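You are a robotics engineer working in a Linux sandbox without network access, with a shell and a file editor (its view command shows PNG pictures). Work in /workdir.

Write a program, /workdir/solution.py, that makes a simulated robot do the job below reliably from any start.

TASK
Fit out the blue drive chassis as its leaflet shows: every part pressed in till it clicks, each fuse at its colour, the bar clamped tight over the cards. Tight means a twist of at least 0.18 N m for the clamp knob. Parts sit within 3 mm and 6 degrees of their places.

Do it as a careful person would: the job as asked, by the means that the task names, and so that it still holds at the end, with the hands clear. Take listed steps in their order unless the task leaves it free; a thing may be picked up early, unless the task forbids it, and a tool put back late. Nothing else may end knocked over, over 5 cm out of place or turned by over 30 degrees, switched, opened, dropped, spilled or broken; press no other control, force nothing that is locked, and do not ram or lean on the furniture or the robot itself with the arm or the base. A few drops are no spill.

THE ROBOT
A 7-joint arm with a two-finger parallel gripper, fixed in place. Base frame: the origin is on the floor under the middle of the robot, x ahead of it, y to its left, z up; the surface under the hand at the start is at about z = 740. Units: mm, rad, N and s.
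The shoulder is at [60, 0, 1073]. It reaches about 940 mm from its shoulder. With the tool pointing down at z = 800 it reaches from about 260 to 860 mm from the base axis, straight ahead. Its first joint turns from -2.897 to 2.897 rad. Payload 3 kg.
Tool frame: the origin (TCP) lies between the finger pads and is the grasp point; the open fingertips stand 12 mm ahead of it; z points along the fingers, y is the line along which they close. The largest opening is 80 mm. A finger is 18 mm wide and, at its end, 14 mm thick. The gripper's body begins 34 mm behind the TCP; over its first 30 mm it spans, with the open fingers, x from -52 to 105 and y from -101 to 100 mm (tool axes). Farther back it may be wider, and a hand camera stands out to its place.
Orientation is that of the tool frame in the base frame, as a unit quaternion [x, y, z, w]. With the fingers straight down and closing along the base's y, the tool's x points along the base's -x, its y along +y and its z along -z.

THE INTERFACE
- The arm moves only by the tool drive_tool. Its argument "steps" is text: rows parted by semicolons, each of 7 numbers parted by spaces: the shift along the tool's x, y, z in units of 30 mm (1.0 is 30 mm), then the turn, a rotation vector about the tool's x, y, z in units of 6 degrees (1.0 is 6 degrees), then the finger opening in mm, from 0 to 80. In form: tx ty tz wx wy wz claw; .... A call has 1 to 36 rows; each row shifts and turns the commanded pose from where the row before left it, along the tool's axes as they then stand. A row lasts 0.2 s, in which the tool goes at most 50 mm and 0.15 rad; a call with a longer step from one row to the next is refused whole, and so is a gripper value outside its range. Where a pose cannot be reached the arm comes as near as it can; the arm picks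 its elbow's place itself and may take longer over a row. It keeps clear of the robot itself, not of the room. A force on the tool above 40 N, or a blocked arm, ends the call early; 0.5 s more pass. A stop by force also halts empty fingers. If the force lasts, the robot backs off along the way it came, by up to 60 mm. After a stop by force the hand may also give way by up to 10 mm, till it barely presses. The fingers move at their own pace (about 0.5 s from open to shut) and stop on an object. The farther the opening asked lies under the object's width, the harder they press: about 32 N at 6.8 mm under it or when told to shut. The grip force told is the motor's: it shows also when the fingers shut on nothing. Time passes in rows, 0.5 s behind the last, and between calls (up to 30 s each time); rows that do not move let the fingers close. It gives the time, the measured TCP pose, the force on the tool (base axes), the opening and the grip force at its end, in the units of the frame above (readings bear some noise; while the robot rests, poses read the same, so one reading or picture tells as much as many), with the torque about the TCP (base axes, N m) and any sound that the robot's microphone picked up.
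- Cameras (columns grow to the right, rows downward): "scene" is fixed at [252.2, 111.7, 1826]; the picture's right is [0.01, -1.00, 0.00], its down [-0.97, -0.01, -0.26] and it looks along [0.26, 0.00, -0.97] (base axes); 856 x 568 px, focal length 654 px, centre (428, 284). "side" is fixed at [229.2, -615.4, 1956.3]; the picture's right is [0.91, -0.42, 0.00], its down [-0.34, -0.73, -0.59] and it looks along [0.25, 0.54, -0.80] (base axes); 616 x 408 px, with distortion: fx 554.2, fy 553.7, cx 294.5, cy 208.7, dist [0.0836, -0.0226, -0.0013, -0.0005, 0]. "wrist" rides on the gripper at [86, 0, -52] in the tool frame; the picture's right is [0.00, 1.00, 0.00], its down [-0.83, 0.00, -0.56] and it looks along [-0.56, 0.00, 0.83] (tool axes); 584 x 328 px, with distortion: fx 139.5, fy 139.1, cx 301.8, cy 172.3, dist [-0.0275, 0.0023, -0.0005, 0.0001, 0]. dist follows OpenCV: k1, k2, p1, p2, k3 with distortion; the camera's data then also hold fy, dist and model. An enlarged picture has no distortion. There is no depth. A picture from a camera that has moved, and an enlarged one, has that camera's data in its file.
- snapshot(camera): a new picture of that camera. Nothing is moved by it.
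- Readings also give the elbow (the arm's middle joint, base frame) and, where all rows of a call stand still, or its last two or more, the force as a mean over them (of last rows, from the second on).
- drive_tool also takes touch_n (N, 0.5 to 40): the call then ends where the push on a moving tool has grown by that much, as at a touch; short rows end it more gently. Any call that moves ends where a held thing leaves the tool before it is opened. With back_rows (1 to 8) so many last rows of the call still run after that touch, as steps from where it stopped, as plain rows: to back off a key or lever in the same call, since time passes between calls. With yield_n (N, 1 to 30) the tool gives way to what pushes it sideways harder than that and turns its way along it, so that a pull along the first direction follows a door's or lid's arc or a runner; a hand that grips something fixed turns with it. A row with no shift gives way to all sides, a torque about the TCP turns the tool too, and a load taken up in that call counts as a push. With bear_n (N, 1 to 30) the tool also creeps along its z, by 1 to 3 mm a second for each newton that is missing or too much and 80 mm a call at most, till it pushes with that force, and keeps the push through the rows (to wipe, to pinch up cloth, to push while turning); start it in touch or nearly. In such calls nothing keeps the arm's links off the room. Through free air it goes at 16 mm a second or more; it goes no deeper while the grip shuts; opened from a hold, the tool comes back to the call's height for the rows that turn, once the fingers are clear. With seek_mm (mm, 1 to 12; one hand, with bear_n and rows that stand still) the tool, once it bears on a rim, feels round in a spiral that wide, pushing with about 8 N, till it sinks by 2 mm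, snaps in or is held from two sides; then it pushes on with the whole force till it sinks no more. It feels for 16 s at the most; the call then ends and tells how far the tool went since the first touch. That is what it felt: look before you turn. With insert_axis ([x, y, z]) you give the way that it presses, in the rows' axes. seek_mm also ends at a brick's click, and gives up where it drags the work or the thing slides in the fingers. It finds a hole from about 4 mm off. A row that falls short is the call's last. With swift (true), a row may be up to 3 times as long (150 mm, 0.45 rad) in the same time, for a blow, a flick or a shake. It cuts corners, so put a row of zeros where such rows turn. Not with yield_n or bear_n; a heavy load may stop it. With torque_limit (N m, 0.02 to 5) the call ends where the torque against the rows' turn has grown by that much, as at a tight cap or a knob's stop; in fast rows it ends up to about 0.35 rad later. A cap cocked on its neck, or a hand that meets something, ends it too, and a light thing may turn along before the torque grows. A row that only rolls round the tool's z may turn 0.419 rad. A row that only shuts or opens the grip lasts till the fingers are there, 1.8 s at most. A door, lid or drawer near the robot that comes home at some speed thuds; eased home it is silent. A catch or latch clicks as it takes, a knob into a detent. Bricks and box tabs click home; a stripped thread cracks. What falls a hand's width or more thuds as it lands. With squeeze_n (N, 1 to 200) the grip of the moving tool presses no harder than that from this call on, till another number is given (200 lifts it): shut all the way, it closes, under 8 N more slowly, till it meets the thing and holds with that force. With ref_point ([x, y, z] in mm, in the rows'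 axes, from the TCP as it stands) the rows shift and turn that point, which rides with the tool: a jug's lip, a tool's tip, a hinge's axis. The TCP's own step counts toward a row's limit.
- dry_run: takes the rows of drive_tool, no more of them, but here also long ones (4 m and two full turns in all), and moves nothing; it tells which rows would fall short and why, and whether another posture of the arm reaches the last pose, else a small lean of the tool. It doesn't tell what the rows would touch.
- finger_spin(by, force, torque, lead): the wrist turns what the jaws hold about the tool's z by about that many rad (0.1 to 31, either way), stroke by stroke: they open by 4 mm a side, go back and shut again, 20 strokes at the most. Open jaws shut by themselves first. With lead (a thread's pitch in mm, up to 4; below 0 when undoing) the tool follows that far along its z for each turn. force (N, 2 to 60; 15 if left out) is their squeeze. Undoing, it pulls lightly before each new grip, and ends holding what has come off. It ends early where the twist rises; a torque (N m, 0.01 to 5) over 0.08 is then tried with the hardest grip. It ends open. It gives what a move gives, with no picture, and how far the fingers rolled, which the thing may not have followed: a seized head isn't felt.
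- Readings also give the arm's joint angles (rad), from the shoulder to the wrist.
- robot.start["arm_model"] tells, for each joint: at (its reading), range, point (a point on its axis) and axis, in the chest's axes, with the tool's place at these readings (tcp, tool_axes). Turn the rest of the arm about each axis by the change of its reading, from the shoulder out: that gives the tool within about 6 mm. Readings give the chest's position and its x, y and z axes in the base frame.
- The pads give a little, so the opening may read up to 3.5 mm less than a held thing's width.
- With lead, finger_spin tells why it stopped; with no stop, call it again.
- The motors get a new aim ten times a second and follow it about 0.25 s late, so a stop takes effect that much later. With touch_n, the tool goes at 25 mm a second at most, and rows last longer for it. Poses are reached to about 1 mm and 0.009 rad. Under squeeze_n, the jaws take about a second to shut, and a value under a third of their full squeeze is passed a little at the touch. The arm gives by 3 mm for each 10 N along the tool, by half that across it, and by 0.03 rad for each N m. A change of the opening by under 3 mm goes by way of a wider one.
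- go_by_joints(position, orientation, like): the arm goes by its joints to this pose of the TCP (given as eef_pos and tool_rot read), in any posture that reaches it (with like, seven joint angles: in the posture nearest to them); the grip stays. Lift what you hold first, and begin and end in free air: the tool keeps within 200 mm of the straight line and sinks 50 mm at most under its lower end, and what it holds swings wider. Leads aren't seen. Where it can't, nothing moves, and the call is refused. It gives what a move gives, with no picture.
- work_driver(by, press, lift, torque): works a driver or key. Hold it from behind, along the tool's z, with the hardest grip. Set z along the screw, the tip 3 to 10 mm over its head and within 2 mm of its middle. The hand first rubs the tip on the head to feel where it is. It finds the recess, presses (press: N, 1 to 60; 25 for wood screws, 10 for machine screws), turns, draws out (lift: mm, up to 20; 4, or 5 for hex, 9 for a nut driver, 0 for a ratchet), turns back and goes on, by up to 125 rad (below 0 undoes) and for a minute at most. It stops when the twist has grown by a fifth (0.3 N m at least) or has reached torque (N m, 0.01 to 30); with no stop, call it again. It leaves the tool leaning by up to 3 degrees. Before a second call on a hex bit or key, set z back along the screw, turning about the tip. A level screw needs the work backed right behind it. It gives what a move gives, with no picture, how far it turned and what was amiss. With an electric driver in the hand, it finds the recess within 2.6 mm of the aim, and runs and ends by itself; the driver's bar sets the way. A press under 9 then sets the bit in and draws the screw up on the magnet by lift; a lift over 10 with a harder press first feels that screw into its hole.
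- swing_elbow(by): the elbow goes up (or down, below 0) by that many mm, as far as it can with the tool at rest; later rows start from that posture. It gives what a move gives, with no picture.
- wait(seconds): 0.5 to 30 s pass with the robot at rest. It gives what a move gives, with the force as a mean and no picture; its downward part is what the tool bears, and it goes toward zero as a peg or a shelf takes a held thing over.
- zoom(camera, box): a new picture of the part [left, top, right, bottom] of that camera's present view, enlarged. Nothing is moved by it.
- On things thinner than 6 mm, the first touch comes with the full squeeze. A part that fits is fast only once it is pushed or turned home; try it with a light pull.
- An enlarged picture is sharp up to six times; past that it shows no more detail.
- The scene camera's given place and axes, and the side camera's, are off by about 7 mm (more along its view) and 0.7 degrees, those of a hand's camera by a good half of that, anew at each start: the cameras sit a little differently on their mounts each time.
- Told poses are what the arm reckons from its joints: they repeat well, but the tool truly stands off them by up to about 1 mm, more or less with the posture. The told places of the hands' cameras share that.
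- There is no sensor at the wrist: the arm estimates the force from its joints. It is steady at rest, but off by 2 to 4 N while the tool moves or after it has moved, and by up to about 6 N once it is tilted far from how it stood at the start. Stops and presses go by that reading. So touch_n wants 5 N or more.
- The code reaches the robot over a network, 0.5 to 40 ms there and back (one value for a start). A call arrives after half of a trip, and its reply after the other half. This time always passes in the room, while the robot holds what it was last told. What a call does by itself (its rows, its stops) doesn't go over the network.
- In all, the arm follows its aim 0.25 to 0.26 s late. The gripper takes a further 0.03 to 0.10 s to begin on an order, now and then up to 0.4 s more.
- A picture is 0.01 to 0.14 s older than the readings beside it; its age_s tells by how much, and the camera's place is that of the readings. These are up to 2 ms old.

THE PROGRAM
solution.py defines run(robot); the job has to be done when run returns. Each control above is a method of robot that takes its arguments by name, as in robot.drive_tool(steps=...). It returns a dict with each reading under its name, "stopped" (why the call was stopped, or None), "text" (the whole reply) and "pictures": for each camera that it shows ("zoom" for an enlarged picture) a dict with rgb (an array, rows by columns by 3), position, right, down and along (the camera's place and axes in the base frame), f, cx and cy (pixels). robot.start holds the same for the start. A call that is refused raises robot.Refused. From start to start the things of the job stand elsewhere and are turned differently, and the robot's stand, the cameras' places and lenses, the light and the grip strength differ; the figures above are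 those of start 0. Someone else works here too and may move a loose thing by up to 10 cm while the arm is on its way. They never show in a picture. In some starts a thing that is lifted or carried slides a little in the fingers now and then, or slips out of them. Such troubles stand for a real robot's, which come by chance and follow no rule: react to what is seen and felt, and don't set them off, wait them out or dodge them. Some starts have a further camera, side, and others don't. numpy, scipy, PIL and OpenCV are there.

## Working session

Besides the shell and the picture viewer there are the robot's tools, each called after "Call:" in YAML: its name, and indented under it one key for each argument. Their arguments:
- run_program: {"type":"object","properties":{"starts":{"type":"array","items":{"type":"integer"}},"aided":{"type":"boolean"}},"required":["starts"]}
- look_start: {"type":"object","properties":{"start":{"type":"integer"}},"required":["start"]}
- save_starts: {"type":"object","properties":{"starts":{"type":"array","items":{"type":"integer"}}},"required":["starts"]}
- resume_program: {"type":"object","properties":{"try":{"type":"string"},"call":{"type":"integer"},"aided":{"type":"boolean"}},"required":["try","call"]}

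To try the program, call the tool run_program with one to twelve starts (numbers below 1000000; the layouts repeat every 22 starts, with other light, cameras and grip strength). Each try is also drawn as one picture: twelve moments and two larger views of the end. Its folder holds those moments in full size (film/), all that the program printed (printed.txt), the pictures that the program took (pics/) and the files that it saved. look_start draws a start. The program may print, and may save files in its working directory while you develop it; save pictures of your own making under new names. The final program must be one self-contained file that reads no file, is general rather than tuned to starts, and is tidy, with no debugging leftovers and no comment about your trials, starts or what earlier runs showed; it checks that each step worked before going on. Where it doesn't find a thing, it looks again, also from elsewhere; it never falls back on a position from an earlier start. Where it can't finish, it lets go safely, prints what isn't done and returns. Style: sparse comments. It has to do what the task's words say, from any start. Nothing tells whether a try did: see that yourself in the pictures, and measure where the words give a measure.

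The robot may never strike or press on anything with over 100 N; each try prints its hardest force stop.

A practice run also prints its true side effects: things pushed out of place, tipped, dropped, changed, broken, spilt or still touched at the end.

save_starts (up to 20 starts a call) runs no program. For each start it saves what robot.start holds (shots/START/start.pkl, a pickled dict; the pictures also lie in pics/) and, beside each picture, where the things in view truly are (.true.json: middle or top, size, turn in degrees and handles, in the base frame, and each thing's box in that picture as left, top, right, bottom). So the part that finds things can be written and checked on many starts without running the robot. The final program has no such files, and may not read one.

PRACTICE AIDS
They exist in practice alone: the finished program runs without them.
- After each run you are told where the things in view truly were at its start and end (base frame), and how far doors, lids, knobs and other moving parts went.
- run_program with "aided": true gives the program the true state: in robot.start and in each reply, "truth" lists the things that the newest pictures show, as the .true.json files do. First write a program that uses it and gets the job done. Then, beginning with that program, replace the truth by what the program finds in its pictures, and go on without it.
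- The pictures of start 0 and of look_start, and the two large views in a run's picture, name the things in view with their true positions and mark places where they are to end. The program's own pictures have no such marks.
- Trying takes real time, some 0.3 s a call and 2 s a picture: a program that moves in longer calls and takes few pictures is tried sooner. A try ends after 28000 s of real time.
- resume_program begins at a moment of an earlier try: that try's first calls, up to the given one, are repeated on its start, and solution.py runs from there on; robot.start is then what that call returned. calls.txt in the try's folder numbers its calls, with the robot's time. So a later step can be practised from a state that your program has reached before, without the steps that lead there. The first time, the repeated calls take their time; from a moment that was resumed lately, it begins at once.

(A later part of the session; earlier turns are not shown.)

```bash
cd /workdir && cat src/50_arm.py src/55_scene.py
```

```text
# ---------------------------------------------------------------- the arm

class Linkage:
    """The arm's joints, to foresee what it can reach and where its links will be."""

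    def __init__(self, start):
        model = start["arm_model"]
        chest = pose(np.transpose(start["chest axes"]), start["chest position"])
        self.rest = np.array(model["at"])
        self.low, self.high = np.transpose(model["range"])
        self.points = apply(chest, model["point"])
        self.axes = unit(np.array(model["axis"]) @ chest[:3, :3].T)
        self.tool = chest @ pose(Rotation.from_matrix(np.transpose(model["tool_axes"])).as_matrix(), model["tcp"])
        wrist = apply(inv(self.tool), self.points[5])
        self.wrist_depth, self.wrist_radius = -wrist[2], norm(wrist[:2])
        stretched = [self.forward(np.r_[self.rest[:3], bend, self.rest[4:]])[1] for bend in np.arange(.2, .9, .05)]
        self.reach = max(norm(points[5] - points[1]) for points in stretched)

    def slack(self, tools):
        """How much reach the arm has to spare, at best, in poses in the base frame."""
        way = apply(tools, -self.wrist_depth * Z) - self.points[1]
        along = (way * tools[:, :3, 2]).sum(1)
        return self.reach - np.hypot(along, np.sqrt((way ** 2).sum(1) - along ** 2) - self.wrist_radius)

    def forward(self, joints):
        turns = Rotation.from_rotvec(self.axes * (joints - self.rest)[:, None]).as_matrix()
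        links = pose(turns, self.points - np.einsum("nij,nj->ni", turns, self.points))
        for i in range(1, 7):
            links[i] = links[i - 1] @ links[i]
        points = np.einsum("nij,nj->ni", links[:, :3, :3], self.points) + links[:, :3, 3]
        return links[6] @ self.tool, points, np.einsum("nij,nj->ni", links[:, :3, :3], self.axes)

    def elbow_up(self, target):
        """Rough joint angles for a pose in the base frame."""
        azimuth, middle = np.arctan2(target[1, 3], target[0, 3]), (self.low[6] + self.high[6]) / 2
        roll = middle + wrap(azimuth - np.radians(bearing(target)[1]) - middle)
        return np.array([azimuth, .5, 0, 1.7, 0, .9, roll])

    def yaw_between(self, joints, start, target):
        """About how many degrees to turn from start to target, so that the last joint keeps off its stops."""
        first, last = self.elbow_up(start), self.elbow_up(target)
        return np.degrees(joints[6] + last[0] - first[0] - last[6])

    def solve(self, target, joints=None, rounds=12):
        """Joint angles for a pose in the base frame, or None; with no joints given, elbow up."""
        centring = .3 if joints is None else 0
        if joints is None:
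            joints, rounds = self.elbow_up(target), 30
        for _ in range(rounds):
            tool, points, axes = self.forward(joints)
            error = np.r_[(target - tool)[:3, 3] / 300, untwist(target @ inv(tool))[3:]]
            if norm(error) < .002:
                return joints
            rates = np.vstack([np.cross(axes, tool[:3, 3] - points).T / 300, axes.T])
            back = rates.T @ inv(rates @ rates.T + 1e-3 * np.eye(6))
            wish = np.array([0, 0, -centring * joints[2], 0, 0, 0, 0])
            step = back @ error + min(1, 20 * norm(error)) * (wish - back @ rates @ wish)
            joints = joints + step * min(1, .4 / abs(step).max())
            joints = np.clip(joints, self.low + (.08, .08, .08, .42, .08, .1, .1), self.high - .1)
        return None

    def balls(self, joints):
        """Centres and radii of spheres round the wrist and the forearm."""
        _, points, axes = self.forward(joints)
        places = [(0, 0, 62), (90, 0, 60), (85, 90, 52), (70, 170, 55), (0, 260, 68)]
        return [(points[5] + side * axes[5] - back * axes[4], radius) for side, back, radius in places]


def bearing(T):
    """A tool pose as its swing away from straight down and its yaw in degrees."""
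    tilt = swing(-Z, T[:3, 2])
    return tilt, heading(-(spin(-tilt) @ T)[:3, 0])


def between(A, B, mm=42., degrees=7.5, about=0.):
    """Poses from A (left out) to B, a row apart at the most, turning the way round that is nearest to about."""
    (tilt_a, yaw_a), (tilt_b, yaw_b) = bearing(A), bearing(B)
    yaw = about + (yaw_b - yaw_a - about + 180) % 360 - 180
    way = (B - A)[:3, 3]
    count = int(max(norm(way) / mm, (abs(yaw) + np.degrees(norm(tilt_b - tilt_a))) / degrees)) + 1
    return [shift(*(A[:3, 3] + t * way)) @ spin(tilt_a + t * (tilt_b - tilt_a)) @ turn(Z, yaw_a + t * yaw) @ DOWN
            for t in np.arange(1, count + 1) / count]


class Arm:
    """Drives the robot in the chassis frame and keeps track of the commanded pose."""

    def __init__(self, robot):
        self.robot, self.reading = robot, robot.start
        self.linkage = Linkage(robot.start)
        self.camera = Picture(robot.start["pictures"]["wrist"])
        self.frame, self.lens = np.eye(4), np.eye(4)
        self.aim = self.tool
        self.mount = inv(self.tool) @ self.camera.told
        self.opening = self.width
        self.snapped, self.popped, self.bumps = False, False, 0

    @property
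    def tool(self):
        rotation = Rotation.from_quat(self.reading["tool_rot"]).as_matrix()
        return inv(self.frame) @ pose(rotation, self.reading["eef_pos"])

    @property
    def width(self):
        return self.reading["gripper_width"]

    @property
    def force(self):
        return np.array(self.reading["ft_force"])

    @property
    def joints(self):
        return np.array(self.reading["joint angles"])

    def set_frame(self, frame, lens):
        self.aim = inv(frame) @ self.frame @ self.aim
        self.frame, self.lens = frame, lens

    def take(self, reply):
        self.reading = reply
        self.snapped |= any(sound in reply["text"] for sound in ("snap", "click"))
        self.popped |= "pop" in reply["text"]
        self.bumps += "passed its limit" in (reply["stopped"] or "")
        extra = [l for l in reply["text"].split("\n") if not l.startswith(("time_s", "eef_pos", "tool_rot", "ft_", "mean force", "gripper_", "joint", "elbow", "chest"))]  #dbg
        LOG.append(f"{reply['time_s']} {self.tool[:3, 3]} tilt {np.degrees(bearing(self.tool)[0][:2])} yaw {bearing(self.tool)[1]:.1f} err {(self.tool - self.aim)[:3, 3]} F {reply['ft_force']} Tz {reply['ft_torque'][2]} w {self.width} {reply['gripper_force']} q {reply['joint angles']} {' '.join(extra)}")  #dbg
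        return reply["stopped"]

    def drive(self, path, **options):
        """Goes through the poses, one row each, and tells why it stopped early, if it did."""
        for first in range(0, len(path), 36):
            start, rows = self.aim, []
            for target in path[first:first + 36]:
                step = untwist(inv(self.aim) @ target)
                rows.append([*step[:3] / 30, *np.degrees(step[3:]) / 6, self.opening])
                self.aim = target
            steps = ";".join(" ".join(f"{value:.5f}" for value in row) for row in rows)
            try:
                stopped = self.take(self.robot.drive_tool(steps=steps, **options))
            except self.robot.Refused as refusal:
                self.aim = start
                raise Trouble(f"a move was refused ({refusal})")
            if not stopped and "out of reach" in self.reading["text"] and self.miss(self.aim) > 3:
                stopped = "stopped at the end of its reach"
            if stopped:
                way = unit((self.aim - start)[:3, 3])
                on_line = shift(*way * (way @ (self.tool - self.aim)[:3, 3])) @ self.aim
                self.aim = on_line if "row's line" in stopped and np.allclose(start[:3, :3], self.aim[:3, :3]) else self.tool
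                return stopped
        return None

    def miss(self, target):
        """How far the tool is from a pose; a degree counts as a mm."""
        way = untwist(inv(target) @ self.tool)
        return norm(np.r_[way[:3], np.degrees(way[3:])])

    def resync(self):
        """In free air, draws the reckoned command towards the measured pose, allowing for friction."""
        way = untwist(inv(self.aim) @ self.tool)
        self.aim = self.aim @ twist(np.r_[.35 * way[:3], unit(way[3:]) * max(0, norm(way[3:]) - .009)])

    def raise_elbow(self):
        if abs(self.joints[2]) > .3:
            with suppress(self.robot.Refused):
                self.take(self.robot.swing_elbow(by=150))

    def turn_shoulder(self):
        """Takes up the usual posture for the present pose; the arm is less exact in its mirror image."""
        goal = self.frame @ self.aim
        like = self.linkage.solve(goal)
        if like is not None:
            with suppress(self.robot.Refused):
                orientation = Rotation.from_matrix(goal[:3, :3]).as_quat().tolist()
                if self.take(self.robot.go_by_joints(position=goal[:3, 3].tolist(), orientation=orientation, like=like.tolist())):
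                    self.aim = self.tool

    def move(self, target, mm=42., **options):
        return self.drive(between(self.aim, target, mm), **options)

    def nudge(self, way, mm=42., **options):
        return self.move(shift(*way) @ self.aim, mm, **options)

    def grip(self, opening, **options):
        self.opening = float(np.clip(opening, 0, 80))
        return self.drive([self.aim] * 2, **options)

    def settle(self, target, tip=(0, 0, 0), within=.3, degrees=.5):
        """Brings a point of the tool exactly to its place, against the joints' friction."""
        for _ in range(7):
            miss = apply(target, tip) - apply(self.tool, tip)
            twisted = untwist(inv(self.tool) @ target)[3:]
            straight = np.degrees(norm(twisted)) < degrees
            if norm(miss * (1, 1, .5)) < within and straight or norm((self.tool - self.aim)[:3, 3]) > 3:
                return
            turned = self.aim if straight else self.aim @ shift(*tip) @ spin(.6 * twisted) @ inv(shift(*tip))
            if self.move(shift(*.6 * miss * min(1, 5 / norm(miss))) @ turned):
                return

    def photograph(self, point, zoom):
        """An enlarged picture of the hand camera, round a point."""
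        self.camera.T = self.tool @ self.mount @ self.lens
        half = self.camera.size / 2 / zoom
        middle = np.clip(self.camera.project(np.asarray(point, float)), half, self.camera.size - half)
        box = [round(float(value), 1) for value in (*middle - half, *middle + half)]
        picture = Picture(self.robot.zoom(camera="wrist", box=box)["pictures"]["zoom"])
        picture.T = inv(self.frame) @ picture.told @ self.lens
        picture.tool = picture.T @ inv(self.mount @ self.lens)
        picture.hand = finger_shape(round(self.width)).placed(picture.tool) + PALM.placed(picture.tool)[:1]
        picture.number = len(SHOTS); SHOTS.append((picture.told, picture.T, picture.tool, self.width))  #dbg
        return picture


# ---------------------------------------------------------------- what is known of the table

def over_chassis(point):
    return CHASSIS.solids[2].outside(point * (1, 1, 0) + 6 * Z) < -2


class Scene:
    """Fixtures, parts and clutter. Until they have been seen, generous bounds stand for them."""

    def __init__(self):
        self.fixtures = {"chassis": (CHASSIS, np.eye(4)), "wall": (WALL, np.eye(4)),
                         "leaflet": (LEAFLET, shift(100)), "other leaflet": (LEAFLET, shift(100, -690))}
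        self.parts, self.pictures, self.blanks = [], [], []
        self.clutter = np.full(Ground.SIZE, 95, np.float32)
        self.grounds = {}

    def place_of(self, name):
        return self.fixtures[name][1] if name in self.fixtures else None

    def loose(self, kind=None):
        return [part for part in self.parts if not part.fitted and kind in (None, part.kind)]

    def doubt(self, part):
        """Notes that a part may have moved, which puts the pictures out of date."""
        part.doubted, self.pictures = True, []

    def solids(self, *without):
        things = [*self.fixtures.values(), *((p.kind.shape, p.T) for p in self.parts if p not in without and p.grasp is None)]
        return [solid for shape, T in things for solid in shape.placed(T)]

    def around(self, point, *without, radius=170):
        """The solids that may hide something at the point."""
        return [solid for solid in self.solids(*without) if solid.outside(point) < radius]

    def ground(self, *without):
        solids = self.solids(*without)
        key = (sum(solid.corners.sum() for solid in solids), len(solids), self.clutter.sum())
        if key not in self.grounds:
            self.grounds = dict([*self.grounds.items()][-2:] + [(key, Ground(solids, self.clutter))])
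        return self.grounds[key]

    def floors(self, kind, point):
        """The levels at which a part near the point may rest."""
        if over_chassis(point):
            highest = self.ground().under(point + grid(-12, 13, -12, 13, 6)).max()
            return list(np.arange(BOARD_TOP, max(highest, SOCKET_TOP) + 1, 5.3))
        floors = [0]
        for name, level in (("tray", TRAY_TOP), ("rack", RACK_TOP)):
            if name in self.fixtures:
                shape, T = self.fixtures[name]
                if shape.placed(T)[0].outside(point * (1, 1, 0) + 3 * Z) < 8:
                    floors += [level, max(level - (4 if kind is KNOB else kind.sink), 0)]
        return floors

    def in_tray(self, part, depth):
        """Whether a part reaches down so far into the tray."""
        tray, points = self.place_of("tray"), apply(part.T, part.kind.shape.corners)
        return tray is not None and TRAY.placed(tray)[0].outside(points).min() < -depth

    def overlap(self, part):
        """How deep a part's body would reach into something else."""
        points = apply(part.T, part.kind.shape.solids[0].skin(5))
        return -min([points[:, 2].min()] + [solid.outside(points).min() for solid in self.around(part.middle, part, radius=40)])

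    def in_sight(self, eyes, point):
        """For each eye, the share of a small disc round the point that it sees."""
        solids = self.around(point, *(part for part in self.parts if norm(part.middle - point) < 15))
        spots = point + np.column_stack([ring(0, 0, 8, 6), np.full(6, 3)])
        return np.mean([first_hit(solids, spot, np.reshape(eyes, (-1, 3)) - spot) > 1 for spot in spots], 0)

    def views(self, point, most, least_scale=0.):
        """The closest pictures that show a point from different sides."""
        pictures = [p for p in self.pictures if p.scale(point) >= least_scale and p.shows(point, 20)]
        pictures.sort(key=lambda p: -p.scale(point))
        chosen = []
        for picture, share in zip(pictures, self.in_sight([p.eye for p in pictures], point)):
            apart = all(norm(swing(unit(picture.eye - point), unit(other.eye - point))) > .22 for other in chosen)
            if apart and share > .3 and first_hit(picture.hand, picture.eye, (point - picture.eye)[None])[0] > 1:
                chosen.append(picture)
        return chosen[:most]

    def settle_on(self, name, shape, guesses, least):
        """Places a fixture near the best of the guesses, if the pictures bear that out."""
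        pictures, walls = self.pictures, CHASSIS.solids
        T = max(guesses, key=lambda T: agreement(shape, [T] * len(pictures), pictures, walls))
        T, poses = fit(shape, T, pictures, (4, 4, .5, .003, .003, .03), (4, 3, 2, 1.5, 1), walls)
        note(name, untwist(T) * (1, 1, 1, 57, 57, 57), agreement(shape, poses, pictures, walls))  #dbg
        if agreement(shape, poses, pictures, walls) > least:
            self.fixtures[name] = (shape, T)

    def find_fixtures(self):
        pictures, walls = self.pictures, CHASSIS.solids
        for name, shape, x, ys in (("leaflet", LEAFLET, 125, (-30, 30)), ("other leaflet", LEAFLET, 125, (-750, -690)),
                                   ("plates", PLATES, 0, (-540, -500))):
            seeing = [p for p in pictures if len(visible_edges(shape, shift(x, ys[1]), p, walls)[0]) > 60]
            guesses = [slide_onto(shape, shift(x, y), p, 35, walls) for p in seeing for y in ys]
            self.settle_on(name, shape, guesses + [shift(x, ys[1])], .45)
        tray = spot_flat(TRAY, TRAY_TOP, pictures, grid(-260, 240, -520, 420, 2), range(0, 360, 3))
        self.settle_on("tray", TRAY, [tray], .4)

    def find_tray_again(self):
        if self.pictures and "tray" in self.fixtures:
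            self.settle_on("tray", TRAY, [slide_onto(TRAY, self.place_of("tray"), p, 20, CHASSIS.solids) for p in self.pictures], .4)

    def best_fit(self, shape, guesses, picture, held, spread=(1, 1, .6, .002, .002, .003), reaches=(2, 1.2, .8, .6)):
        """How well a close picture, taken with a part in the hand, shows a fixture near one of the guesses, and where."""
        others = held.kind.shape.placed(picture.tool @ inv(held.grasp))
        others += [solid for part in self.parts if part is not held for solid in part.solids]
        tries = [fit(shape, guess, [picture], spread, reaches, others)[0] for guess in guesses]
        return max(((agreement(shape, [T], [picture], others), T) for T in tries), key=lambda match: match[0])

    def sight_fixture(self, name, picture, held):
        shape, T = self.fixtures[name]
        guesses = [T @ shift(x, y) for x, y in product((0,) if shape is CHASSIS else (0, -3, 3), repeat=2)]
        return self.best_fit(shape, guesses, picture, held)

    def tray_came_up(self, picture, held, height):
        """Whether the tray shows better hanging from a part that was lifted out of it than lying on the table."""
        foot = shift(*held.middle * (1, 1, 0) + TRAY_TOP * Z)
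        guesses = [shift(z=height) @ foot @ spin(np.radians((a, b, 0))) @ inv(foot) @ self.place_of("tray")
                   for a, b in product(range(-9, 10, 3), repeat=2)]
        hanging, _ = self.best_fit(TRAY, guesses, picture, held, (2, 2, 3, .03, .03, .01), (4, 2.5, 1.5, .8))
        note("tray", hanging, self.sight_fixture("tray", picture, held)[0])  #dbg
        return hanging > max(.36, self.sight_fixture("tray", picture, held)[0])

    def spot_rack(self):
        """The rack's rough place, by its row of card handles."""
        pictures, area = self.pictures, grid(-400, 290, -520, 440, 2)
        depths = [depth_image(picture, self.solids()) for picture in pictures]
        handles = hull(pictures, [p.mask("red", "blue") for p in pictures], depths, area + 82 * Z)[0] ** 3

        def template(yaw, step):
            x, y, _ = np.moveaxis(grid(-90, 91, -90, 91, step) @ turn(Z, yaw)[:3, :3], -1, 0)
            return (abs(x) < 20) * (abs(y) < 70) * (abs((y + 15) % RACK_PITCH - 15) < 6) - .3 * (abs(x) < 32) * (abs(y) < 80)

        return best_match(handles.astype(np.float32), template, area, range(-90, 90, 2))[1]

    def candidates(self, colour, near=None, radius=150):
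        """Points at which a part of this colour may lie, the likeliest first."""
        area = grid(-420, 280, -520, 440, 3) if near is None else grid(-radius, radius, -radius, radius, 3) + near * (1, 1, 0)
        solids = self.solids()
        depths = [depth_image(picture, solids) for picture in self.pictures]
        found = blobs(colour, self.pictures, depths, area.astype(np.float32), range(4, 40 if near is None else 61, 7))
        leaflet = LEAFLET.placed(self.place_of("leaflet"))[0]

        def unlikely(point):
            return leaflet.outside(point) < 7 or any(norm(point - blank) < 15 for blank in self.blanks)

        found.sort(key=lambda blob: -blob[0] * (.3 if unlikely(blob[1]) else 1))
        return [point for _, point in found if min(solid.outside(point) for solid in solids) > -1]
```

```bash
cd /workdir && cat src/60_cell.py src/65_finder.py src/45_ground.py
```

```text
# ---------------------------------------------------------------- getting about and looking

class Cell:
    """The arm in its surroundings: safe ways and good views."""

    def __init__(self, robot):
        self.arm = Arm(robot)
        self.scene = Scene()
        self.load = None

    def can_hold(self, tool, ground, joints=None):
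        """Joint angles at which the arm reaches the pose with its palm and links clear, or None."""
        joints = self.arm.linkage.solve(self.arm.frame @ tool, joints) if ground.clears_palm(tool) else None
        if joints is not None:
            back = inv(self.arm.frame)
            if all(ground.misses_ball(apply(back, centre), radius) for centre, radius in self.arm.linkage.balls(joints)):
                return joints
        return None

    def can_follow(self, path, ground):
        joints = self.arm.joints
        for tool in path:
            solved = self.can_hold(tool, ground, joints)
            if solved is None and norm((tool - self.arm.aim)[:3, 3]) > 60:
                return False
            joints = joints if solved is None else solved
        return True

    def routes(self, target, ground, width):
        """Clear ways to the target, the lowest and straightest first: the rows up, and the rest."""
        arm, start = self.arm, self.arm.aim
        load = None if self.load is None else apply(inv(self.load.grasp), self.load.kind.skin)
        lowest, yaw = min(start[2, 3], target[2, 3]), arm.linkage.yaw_between(arm.joints, arm.frame @ start, arm.frame @ target)
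        for detour, level in product((None, -40, -160), np.arange(lowest, max(lowest + 1, 360), 20)):
            first, last = (shift(z=max(0, level - T[2, 3])) @ T for T in (start, target))
            corners = [first, *(shift(min(0, detour - T[0, 3])) @ T for T in (first, last) if detour), last]
            legs = list(zip(corners, corners[1:], (0, yaw, 0) if detour else (yaw,)))
            swept = [T for a, b, about in legs for T in between(a, b, 20, 8, about)]
            if ground.hand_room(np.array([first] + swept), width, load).min() >= 12:
                cross = [T for a, b, about in legs for T in between(a, b, about=about)]
                sink = [last] + between(last, target, 30) if level > target[2, 3] + 1 else []
                yield between(start, first) if level > start[2, 3] + 1 else [], cross + sink

    def travel(self, target, opening=None):
        """Goes to the target, by way of free air if the shoulder has to be turned back."""
        self.cross(target, opening)
        if abs(self.arm.joints[2]) > 1.3:
            note("mirrored")  #dbg
            self.cross(shift(-140, 0, 290) @ turn(Z, bearing(target)[1]) @ DOWN)
            self.arm.turn_shoulder()
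            self.cross(target)

    def cross(self, target, opening=None):
        """Rises, crosses clear of everything and comes down to the target."""
        arm, ground = self.arm, self.scene.ground()
        opening = arm.opening if opening is None else opening
        fallback = None
        for rise, rest in islice(self.routes(target, ground, opening if self.load is None else arm.width), 0, None, 4):
            if self.can_follow((rise + rest)[::-2][::-1], ground):
                break
            fallback = fallback or (rise, rest)
        else:
            if fallback is None or self.can_hold(target, ground) is None:
                raise Trouble("there was no free way to a place")
            rise, rest = fallback
            note("fallback route")  #dbg
        if opening != arm.opening:
            self.follow(rise)
            rise, arm.opening = [], opening
        self.follow(rise + rise[-1:] + rest + [target] * 2)
        if 4 < arm.miss(target) < 20:
            arm.aim = arm.tool
            self.follow(between(arm.aim, target) + [target] * 2)
        if arm.miss(target) > 8:
            arm.aim = arm.tool
            raise Trouble("the arm fell short of a place")
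        arm.raise_elbow()

    def follow(self, path):
        stopped = self.arm.drive(path)
        self.check_load()
        if stopped:
            raise Trouble(f"the arm was {stopped}")
        self.arm.resync()

    def holds(self):
        return self.load is not None and self.arm.width > min(self.load.kind.size) - 4

    def check_load(self):
        if self.load is not None and not self.holds():
            raise Trouble(f"the {self.load.kind.name} slipped out of the fingers")

    def camera_pose(self, eye, rotation):
        tool = rotation.copy()
        tool[:3, 3] = eye - tool[:3, :3] @ self.arm.mount[:3, 3]
        return tool

    def viewpoints(self, point, distance, earlier, yaws):
        """Tool poses from which the hand camera sees the point, the best first."""
        ground, options = self.scene.ground(), []
        here, (_, yaw_now) = self.arm.aim[:3, 3], bearing(self.arm.aim)
        backs = np.array([(x, y, np.sin(elevation)) for elevation, count in ((1.54, 1), (1.26, 8), (1, 12), (.77, 12))
                          for x, y in ring(0, 0, np.cos(elevation), count)])
        for back, share in zip(backs, self.scene.in_sight(point + distance * backs, point)):
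            novelty = min([.6] + [norm(swing(back, unit(eye - point))) for eye in earlier])
            cost = -150 * share - 230 * novelty - 29 * np.arcsin(back[2])
            for yaw in yaws:
                upright = turn(Z, yaw) @ DOWN
                tilt = swing(upright[:3, :3] @ (-.31, 0, .95), -back)
                tilt *= max(0, 1 - .36 / norm(tilt))
                tool = self.camera_pose(point + distance * back, spin(tilt) @ upright)
                options.append((cost + 60 * norm(tilt) + .1 * abs(yaw - yaw_now) + .03 * norm(tool[:3, 3] - here), tool))
        for _, tool in sorted(options, key=lambda option: option[0]):
            if ground.hand_room(tool[None], 80)[0] >= 12 and self.can_hold(tool, ground) is not None:
                yield tool

    def look(self, point, distance=230, zoom=4, earlier=(), yaws=range(-90, 151, 30)):
        """A picture of the point, from another side than the earlier eyes."""
        for _, tool in zip(range(4), self.viewpoints(point, distance, earlier, yaws)):
            with suppress(Trouble):
                self.travel(tool, 80)
                self.scene.pictures.append(self.arm.photograph(point, zoom))
                return self.scene.pictures[-1]
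        return None

    def views(self, point, count=3, distance=230, zoom=4):
        """Close pictures of a point from several sides; takes those that are missing."""
        tried = []
        while len(tried) <= count:
            found = self.scene.views(point, count, 95 * zoom / distance)
            picture = len(found) < count and self.look(point, distance, zoom, tried + [p.eye for p in found])
            if not picture:
                break
            tried.append(picture.eye)
        return self.scene.views(point, count)

    def find_chassis(self):
        """Finds the chassis and calibrates the hand camera on it."""
        arm = self.arm
        level = grid(-200, 1100, -1100, 1100, 6, 755)
        pictures = [Picture(data) for data in arm.robot.start["pictures"].values()]
        _, rough = max((spot_chassis(p, level, range(-90, 91, 5)) for p in pictures), key=lambda match: match[0])
        arm.set_frame(rough @ shift(z=-15), arm.lens)
        views = [((-190, 0, 330), 0, 0 * X, 2.5), ((-70, -200, 250), 90, 0 * X, 4), ((-140, -80, 230), 0, 25 * X, 4),
                 ((-210, 0, 210), 0, -25 * Y, 4), ((-140, 80, 230), 0, -25 * X, 4), ((-100, 160, 250), -70, 0 * X, 4)]
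        pictures, pads = [], apply(inv(arm.mount), 9 * X)
        for eye, yaw, tilt, zoom in views:
            try:
                self.travel(self.camera_pose(eye, spin(np.radians(tilt)) @ turn(Z, yaw) @ DOWN), 80)
            except Trouble:
                continue
            picture = arm.photograph((-20, eye[1] / 6, 20), zoom)
            found = np.eye(4)
            if not pictures:
                score, found = spot_chassis(picture, grid(-250, 250, -300, 300, 2.5, 15), range(-12, 13))
                note("chassis", score, untwist(found))  #dbg
                found = found @ shift(z=-15)
            found = slide_onto(CHASSIS, found, picture, 12)
            found, _ = fit(CHASSIS, found, [picture], (5, 5, 5, .01, .01, .03), (4, 3, 2, 1.5))
            note("view", untwist(found) * (1, 1, 1, 57, 57, 57), support(CHASSIS, found, picture).mean())  #dbg
            picture.T = inv(found) @ picture.T
            pictures.append(picture)
            arm.set_frame(*calibrate(pictures, arm.frame, arm.lens, pads))
        if len(pictures) < 4 or agreement(CHASSIS, [np.eye(4)] * len(pictures), pictures) < .3:
            raise Trouble("the chassis was not found")
        arm.grip(20)
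        aside = finger_offset(arm.photograph(arm.tool[:3, 3], 2.6), arm.width)
        arm.set_frame(*calibrate(pictures, arm.frame, arm.lens @ shift(-aside), pads, pinned=True))
        note("frame", untwist(arm.frame) * (1, 1, 1, 57.3, 57.3, 57.3), "lens", untwist(arm.lens) * (1, 1, 1, 57, 57, 57), "aside", aside)  #dbg
        self.scene.pictures = pictures


# ---------------------------------------------------------------- keeping track of the parts

class Finder:
    """Keeps the scene's list of parts true."""
    SURVEY = ((-240, 310), (-240, 90), (-240, -130), (-240, -350), (-60, -390), (110, -360),
              (80, -170), (-60, -170), (-60, 180), (-50, 360), (90, 250))
    SURE, LIKELY, OWN_SIDE = .62, .4, -410

    def __init__(self, cell):
        self.cell, self.scene = cell, cell.scene

    def survey(self):
        for x, y in self.SURVEY:
            self.cell.look(np.array([x, y, 0.]), 390, 2.4, yaws=[0])
        return list(self.scene.pictures)

    def take_stock(self):
        scene = self.scene
        overview = self.survey()
        scene.find_fixtures()
        self.find_cards()
        scene.clutter = clutter_map(overview, scene.solids(), scene.clutter)
        if self.find_bar():
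            scene.fixtures["rests"] = (RESTS, scene.parts[-1].T)
        self.search(SMALL_PARTS)
        scene.clutter = clutter_map(overview, scene.solids(), scene.clutter)

    def missing(self, kind):
        return sum(wanted is kind for wanted, _ in SEATS) - sum(part.kind is kind for part in self.scene.parts)

    def add(self, part):
        note("found", part.kind.name, part.middle, "up", part.T[2, :3], "yaw", heading(part.T[:3, 0]), "merit", part.merit)  #dbg
        self.scene.parts.append(part)
        return part

    def find_cards(self):
        """Finds the cards, which lean a little in their slots, and the rack by them."""
        rack, foot = self.scene.spot_rack(), shift(z=-76)
        slots = [shift(0, k * RACK_PITCH, RACK_CARD_TOP) for k in range(-2, 3)]
        views = self.cell.views(apply(rack, 60 * Z), 3, 280, 3)
        cards = [Part(AXIS_CARD, rack @ slot) for slot in slots]
        for reach in (7, 2):
            for i, slot in enumerate(slots):
                others = RACK.placed(rack) + [solid for card in cards if card is not cards[i] for solid in card.solids]
                top = apply(rack @ slot, -5 * Z)[None]
                kind = max(CARDS, key=lambda kind: sum(p.read(p.mask(kind.colours[0]), top)[0] for p in views))
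                guesses = [slide_onto(kind.shape, rack @ slot @ foot @ turn(X, angle) @ inv(foot), picture, reach, others)
                           for angle in (-2.2, 2.2) for picture in views]
                tries = [refine(kind, T, views, others, (1.5, 1.5, .7, .02, .01, .03), (2, 1.2, .8)) for T in guesses]
                cards[i] = max(tries + [cards[i]], key=lambda card: card.merit)
            off = np.median([untwist(inv(rack @ slot @ foot) @ card.T @ foot) for card, slot in zip(cards, slots)], 0)
            rack = rack @ twist(off * (1, 1, 0, 0, 0, 1))
        self.scene.fixtures["rack"] = (RACK, rack)
        self.accept(cards, .2)

    def find_bar(self):
        scene, area = self.scene, grid(-420, 280, -520, 440, 2)
        for level in (20, 8):
            T = spot_flat(BAR.shape, level, scene.pictures, area, range(0, 180, 2))
            T, _ = fit(BAR.shape, T, scene.pictures, (5, 5, 6, .03, .04, .03), (4, 3, 2, 1.5), scene.solids())
            if self.confirm(Part(BAR, T)):
                return True
        return False

    def confirm(self, guess):
        """Adds a part that stands about where it was thought to."""
        views = self.cell.views(guess.middle, 3, *((270, 2.6) if guess.kind is BAR else ()))
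        part = views and refine(guess.kind, guess.T, views, self.scene.around(guess.middle))
        note("confirm", guess.kind.name, guess.middle, part and part.merit)  #dbg
        return part and part.merit > (self.SURE if part.kind in SMALL_PARTS else self.LIKELY) and self.add(part)

    def examine(self, point, kinds):
        """The part that best explains close pictures of a point."""
        scene, best = self.scene, None
        for count in (3, 5):
            views = self.cell.views(point, count)
            if not views:
                break
            tries = [locate(kind, point, views, scene.around(point), scene.floors(kind, point)) for kind in kinds]
            tries += [(refine(best.kind, best.T, views, scene.around(point)), 0)] if best else []
            for part, _ in tries:
                part.merit -= .08 * np.clip(scene.overlap(part) - 2, 0, 6)
            best, lead = max(tries, key=lambda found: found[0].merit)
            note("examine", point, [(p.kind.name, round(p.merit, 2), round(l, 2)) for p, l in tries], [v.number for v in views])  #dbg
            if best.merit < .2 or best.merit > self.SURE and lead > .03:
                break
            point = best.middle
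        return best

    def search(self, kinds, near=None):
        """Examines the spots of the right colours until no part of these kinds is missing."""
        for colour in dict.fromkeys(kind.colours[0] for kind in kinds):
            rivals = [kind for kind in SMALL_PARTS + CARDS if kind.colours[0] == colour]
            wanted, reserve = [kind for kind in kinds if kind in rivals], []
            spots = self.scene.candidates(colour, near)[:sum(map(self.missing, rivals)) + 5]
            note("spots", colour, [p.round().astype(int).tolist() for p in spots])  #dbg
            for point in spots:
                if any(map(self.missing, wanted)) and self.is_new(point):
                    part = self.examine(point, rivals)
                    if part and part.merit > self.SURE:
                        self.accept([part])
                    elif part and part.merit > self.LIKELY and part.middle[1] > self.OWN_SIDE:
                        reserve.append(part)
                    else:
                        self.scene.blanks.append(point)
            self.accept(sorted(reserve, key=lambda part: -part.merit))

    def is_new(self, point):
        return all(part.solids[0].outside(point) > 2 for part in self.scene.parts)

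    def accept(self, parts, least=0.):
        for part in parts:
            if part and part.merit > least and self.missing(part.kind) and self.is_new(part.middle):
                self.add(part)

    def refresh(self, kind, seat):
        """Looks again at the parts in doubt, in the seat for lost ones, and all over if none of the kind is at hand."""
        scene = self.scene
        for part in scene.loose():
            if part.doubted:
                self.find_again(part)
        lost = [other for other in SMALL_PARTS if self.missing(other)]
        if lost and kind in CLICKING:
            self.accept([self.examine(apply(seat, kind.middle), lost)], self.LIKELY)
        if not scene.loose(kind):
            scene.pictures = []
            overview = self.survey()
            self.find(kind)
            scene.clutter = clutter_map(overview, scene.solids(), scene.clutter)

    def find_again(self, part):
        """Looks for a part where it was last known, then round about."""
        kind, point = part.kind, part.middle
        self.scene.parts.remove(part)
        missing = self.missing(kind)
        if (part.merit or kind is BAR) and self.confirm(part):
            return
        found = kind is not BAR and self.examine(point, [kind])
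        self.accept([found], self.SURE)
        if self.missing(kind) == missing:
            eyes = []
            for _ in range(4):
                picture = self.cell.look(point * (1, 1, 0), 340, 1.9, eyes)
                eyes += [picture.eye] if picture else []
            self.find(kind, point)
            self.accept([found], self.LIKELY)

    def find(self, kind, near=None):
        if kind is BAR:
            self.find_bar()
        else:
            self.search([kind], near)


# ---------------------------------------------------------------- free room

BATCH = 1000


def in_batches(function, poses):
    """The function's results for many poses, a few at a time to spare memory."""
    return np.concatenate([function(poses[first:first + BATCH]) for first in range(0, max(len(poses), 1), BATCH)])


class Ground:
    """A height map of what stands on the table, one cell to the mm, with widened copies."""
    CORNER, SIZE = np.array([-520, -720]), (960, 1360)
    MARGINS = (0, 1, 2, 3, 5, 8, 12)

    def __init__(self, solids, clutter=None):
        self.height = np.zeros(self.SIZE, np.float32) if clutter is None else clutter.copy()
        for solid in solids:
            self.raise_to(solid)

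    def raise_to(self, solid):
        low = np.maximum(np.floor(solid.corners.min(0)[:2] - self.CORNER), 0).astype(int)
        high = np.minimum(np.ceil(solid.corners.max(0)[:2] - self.CORNER) + 1, self.SIZE).astype(int)
        if (high <= low).any():
            return
        x, y = np.ogrid[low[0]:high[0], low[1]:high[1]]
        top, bottom = np.inf, -np.inf
        for (nx, ny, nz), offset in zip(solid.normals, solid.offsets):
            level = (offset + .01 - nx * (x + self.CORNER[0]) - ny * (y + self.CORNER[1])) / (nz or 1e-9)
            top, bottom = (np.minimum(top, level), bottom) if nz >= 0 else (top, np.maximum(bottom, level))
        window = self.height[low[0]:high[0], low[1]:high[1]]
        np.maximum(window, np.where(top >= bottom, top, 0), out=window, casting="unsafe")

    @cached_property
    def widened(self):
        maps, current = {0: self.height}, self.height
        for radius in range(1, self.MARGINS[-1] + 1):
            form = cv2.MORPH_RECT if radius % 5 in (2, 4) else cv2.MORPH_CROSS
            current = cv2.dilate(current, cv2.getStructuringElement(form, (3, 3)))
            if radius in self.MARGINS:
                maps[radius] = current
        return maps

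    def cells(self, points):
        index = np.clip((points[..., :2] - self.CORNER + .5).astype(int), 0, np.subtract(self.SIZE, 1))
        return index[..., 0] * self.SIZE[1] + index[..., 1]

    def under(self, points, margin=0):
        return (self.widened[margin] if margin else self.height).take(self.cells(points))

    def room(self, tools, skin, headroom):
        """For each pose, the widest margin that the skin's points keep; -1 where they touch."""
        if len(tools) > BATCH:
            return in_batches(lambda some: self.room(some, skin, headroom), tools)
        points = apply(tools, skin)
        cells, levels = self.cells(points), points[..., 2]
        room, clear = np.full(len(points), -1), np.arange(len(points))
        for margin in self.MARGINS:
            gaps = levels[clear] - self.widened[margin].take(cells[clear])
            clear = clear[gaps.min(-1) >= headroom(margin)]
            room[clear] = margin
        return room

    def finger_room(self, tools, opening):
        return self.room(tools, finger_skin(round(opening)), lambda margin: .6)

    def palm_room(self, tools):
        return self.room(tools, palm_skin(16), lambda margin: margin)

    def clears_palm(self, tool):
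        """A finer check of one pose, which does not miss thin things such as the studs."""
        points = apply(tool, palm_skin(3))
        return (points[:, 2] - self.under(points, 1)).min() > 1

    def hand_room(self, tools, opening, load=None):
        points = np.vstack([palm_skin(16), finger_skin(round(opening))] + ([] if load is None else [load]))
        return self.room(tools, points, lambda margin: margin)

    def misses_ball(self, centre, radius):
        points = grid(-radius, radius, -radius, radius, 8).reshape(-1, 3) + centre
        spare = radius ** 2 - ((points - centre) ** 2).sum(1)
        return (self.under(points, 5) < centre[2] - np.sqrt(np.maximum(spare, 0)))[spare > 0].all()


@lru_cache(None)
def finger_skin(opening):
    solids = finger_shape(opening).solids
    return np.concatenate([solid.skin(step) for solid, step in zip(solids, (4.5, 9) * 2)])


@lru_cache(None)
def palm_skin(step):
    points = np.concatenate([solid.skin(step) for solid in PALM.solids[:-1]] + [PALM.solids[-1].skin(16)])
    return points[(np.array([solid.outside(points) for solid in PALM.solids]) > -1).all(0)]
```

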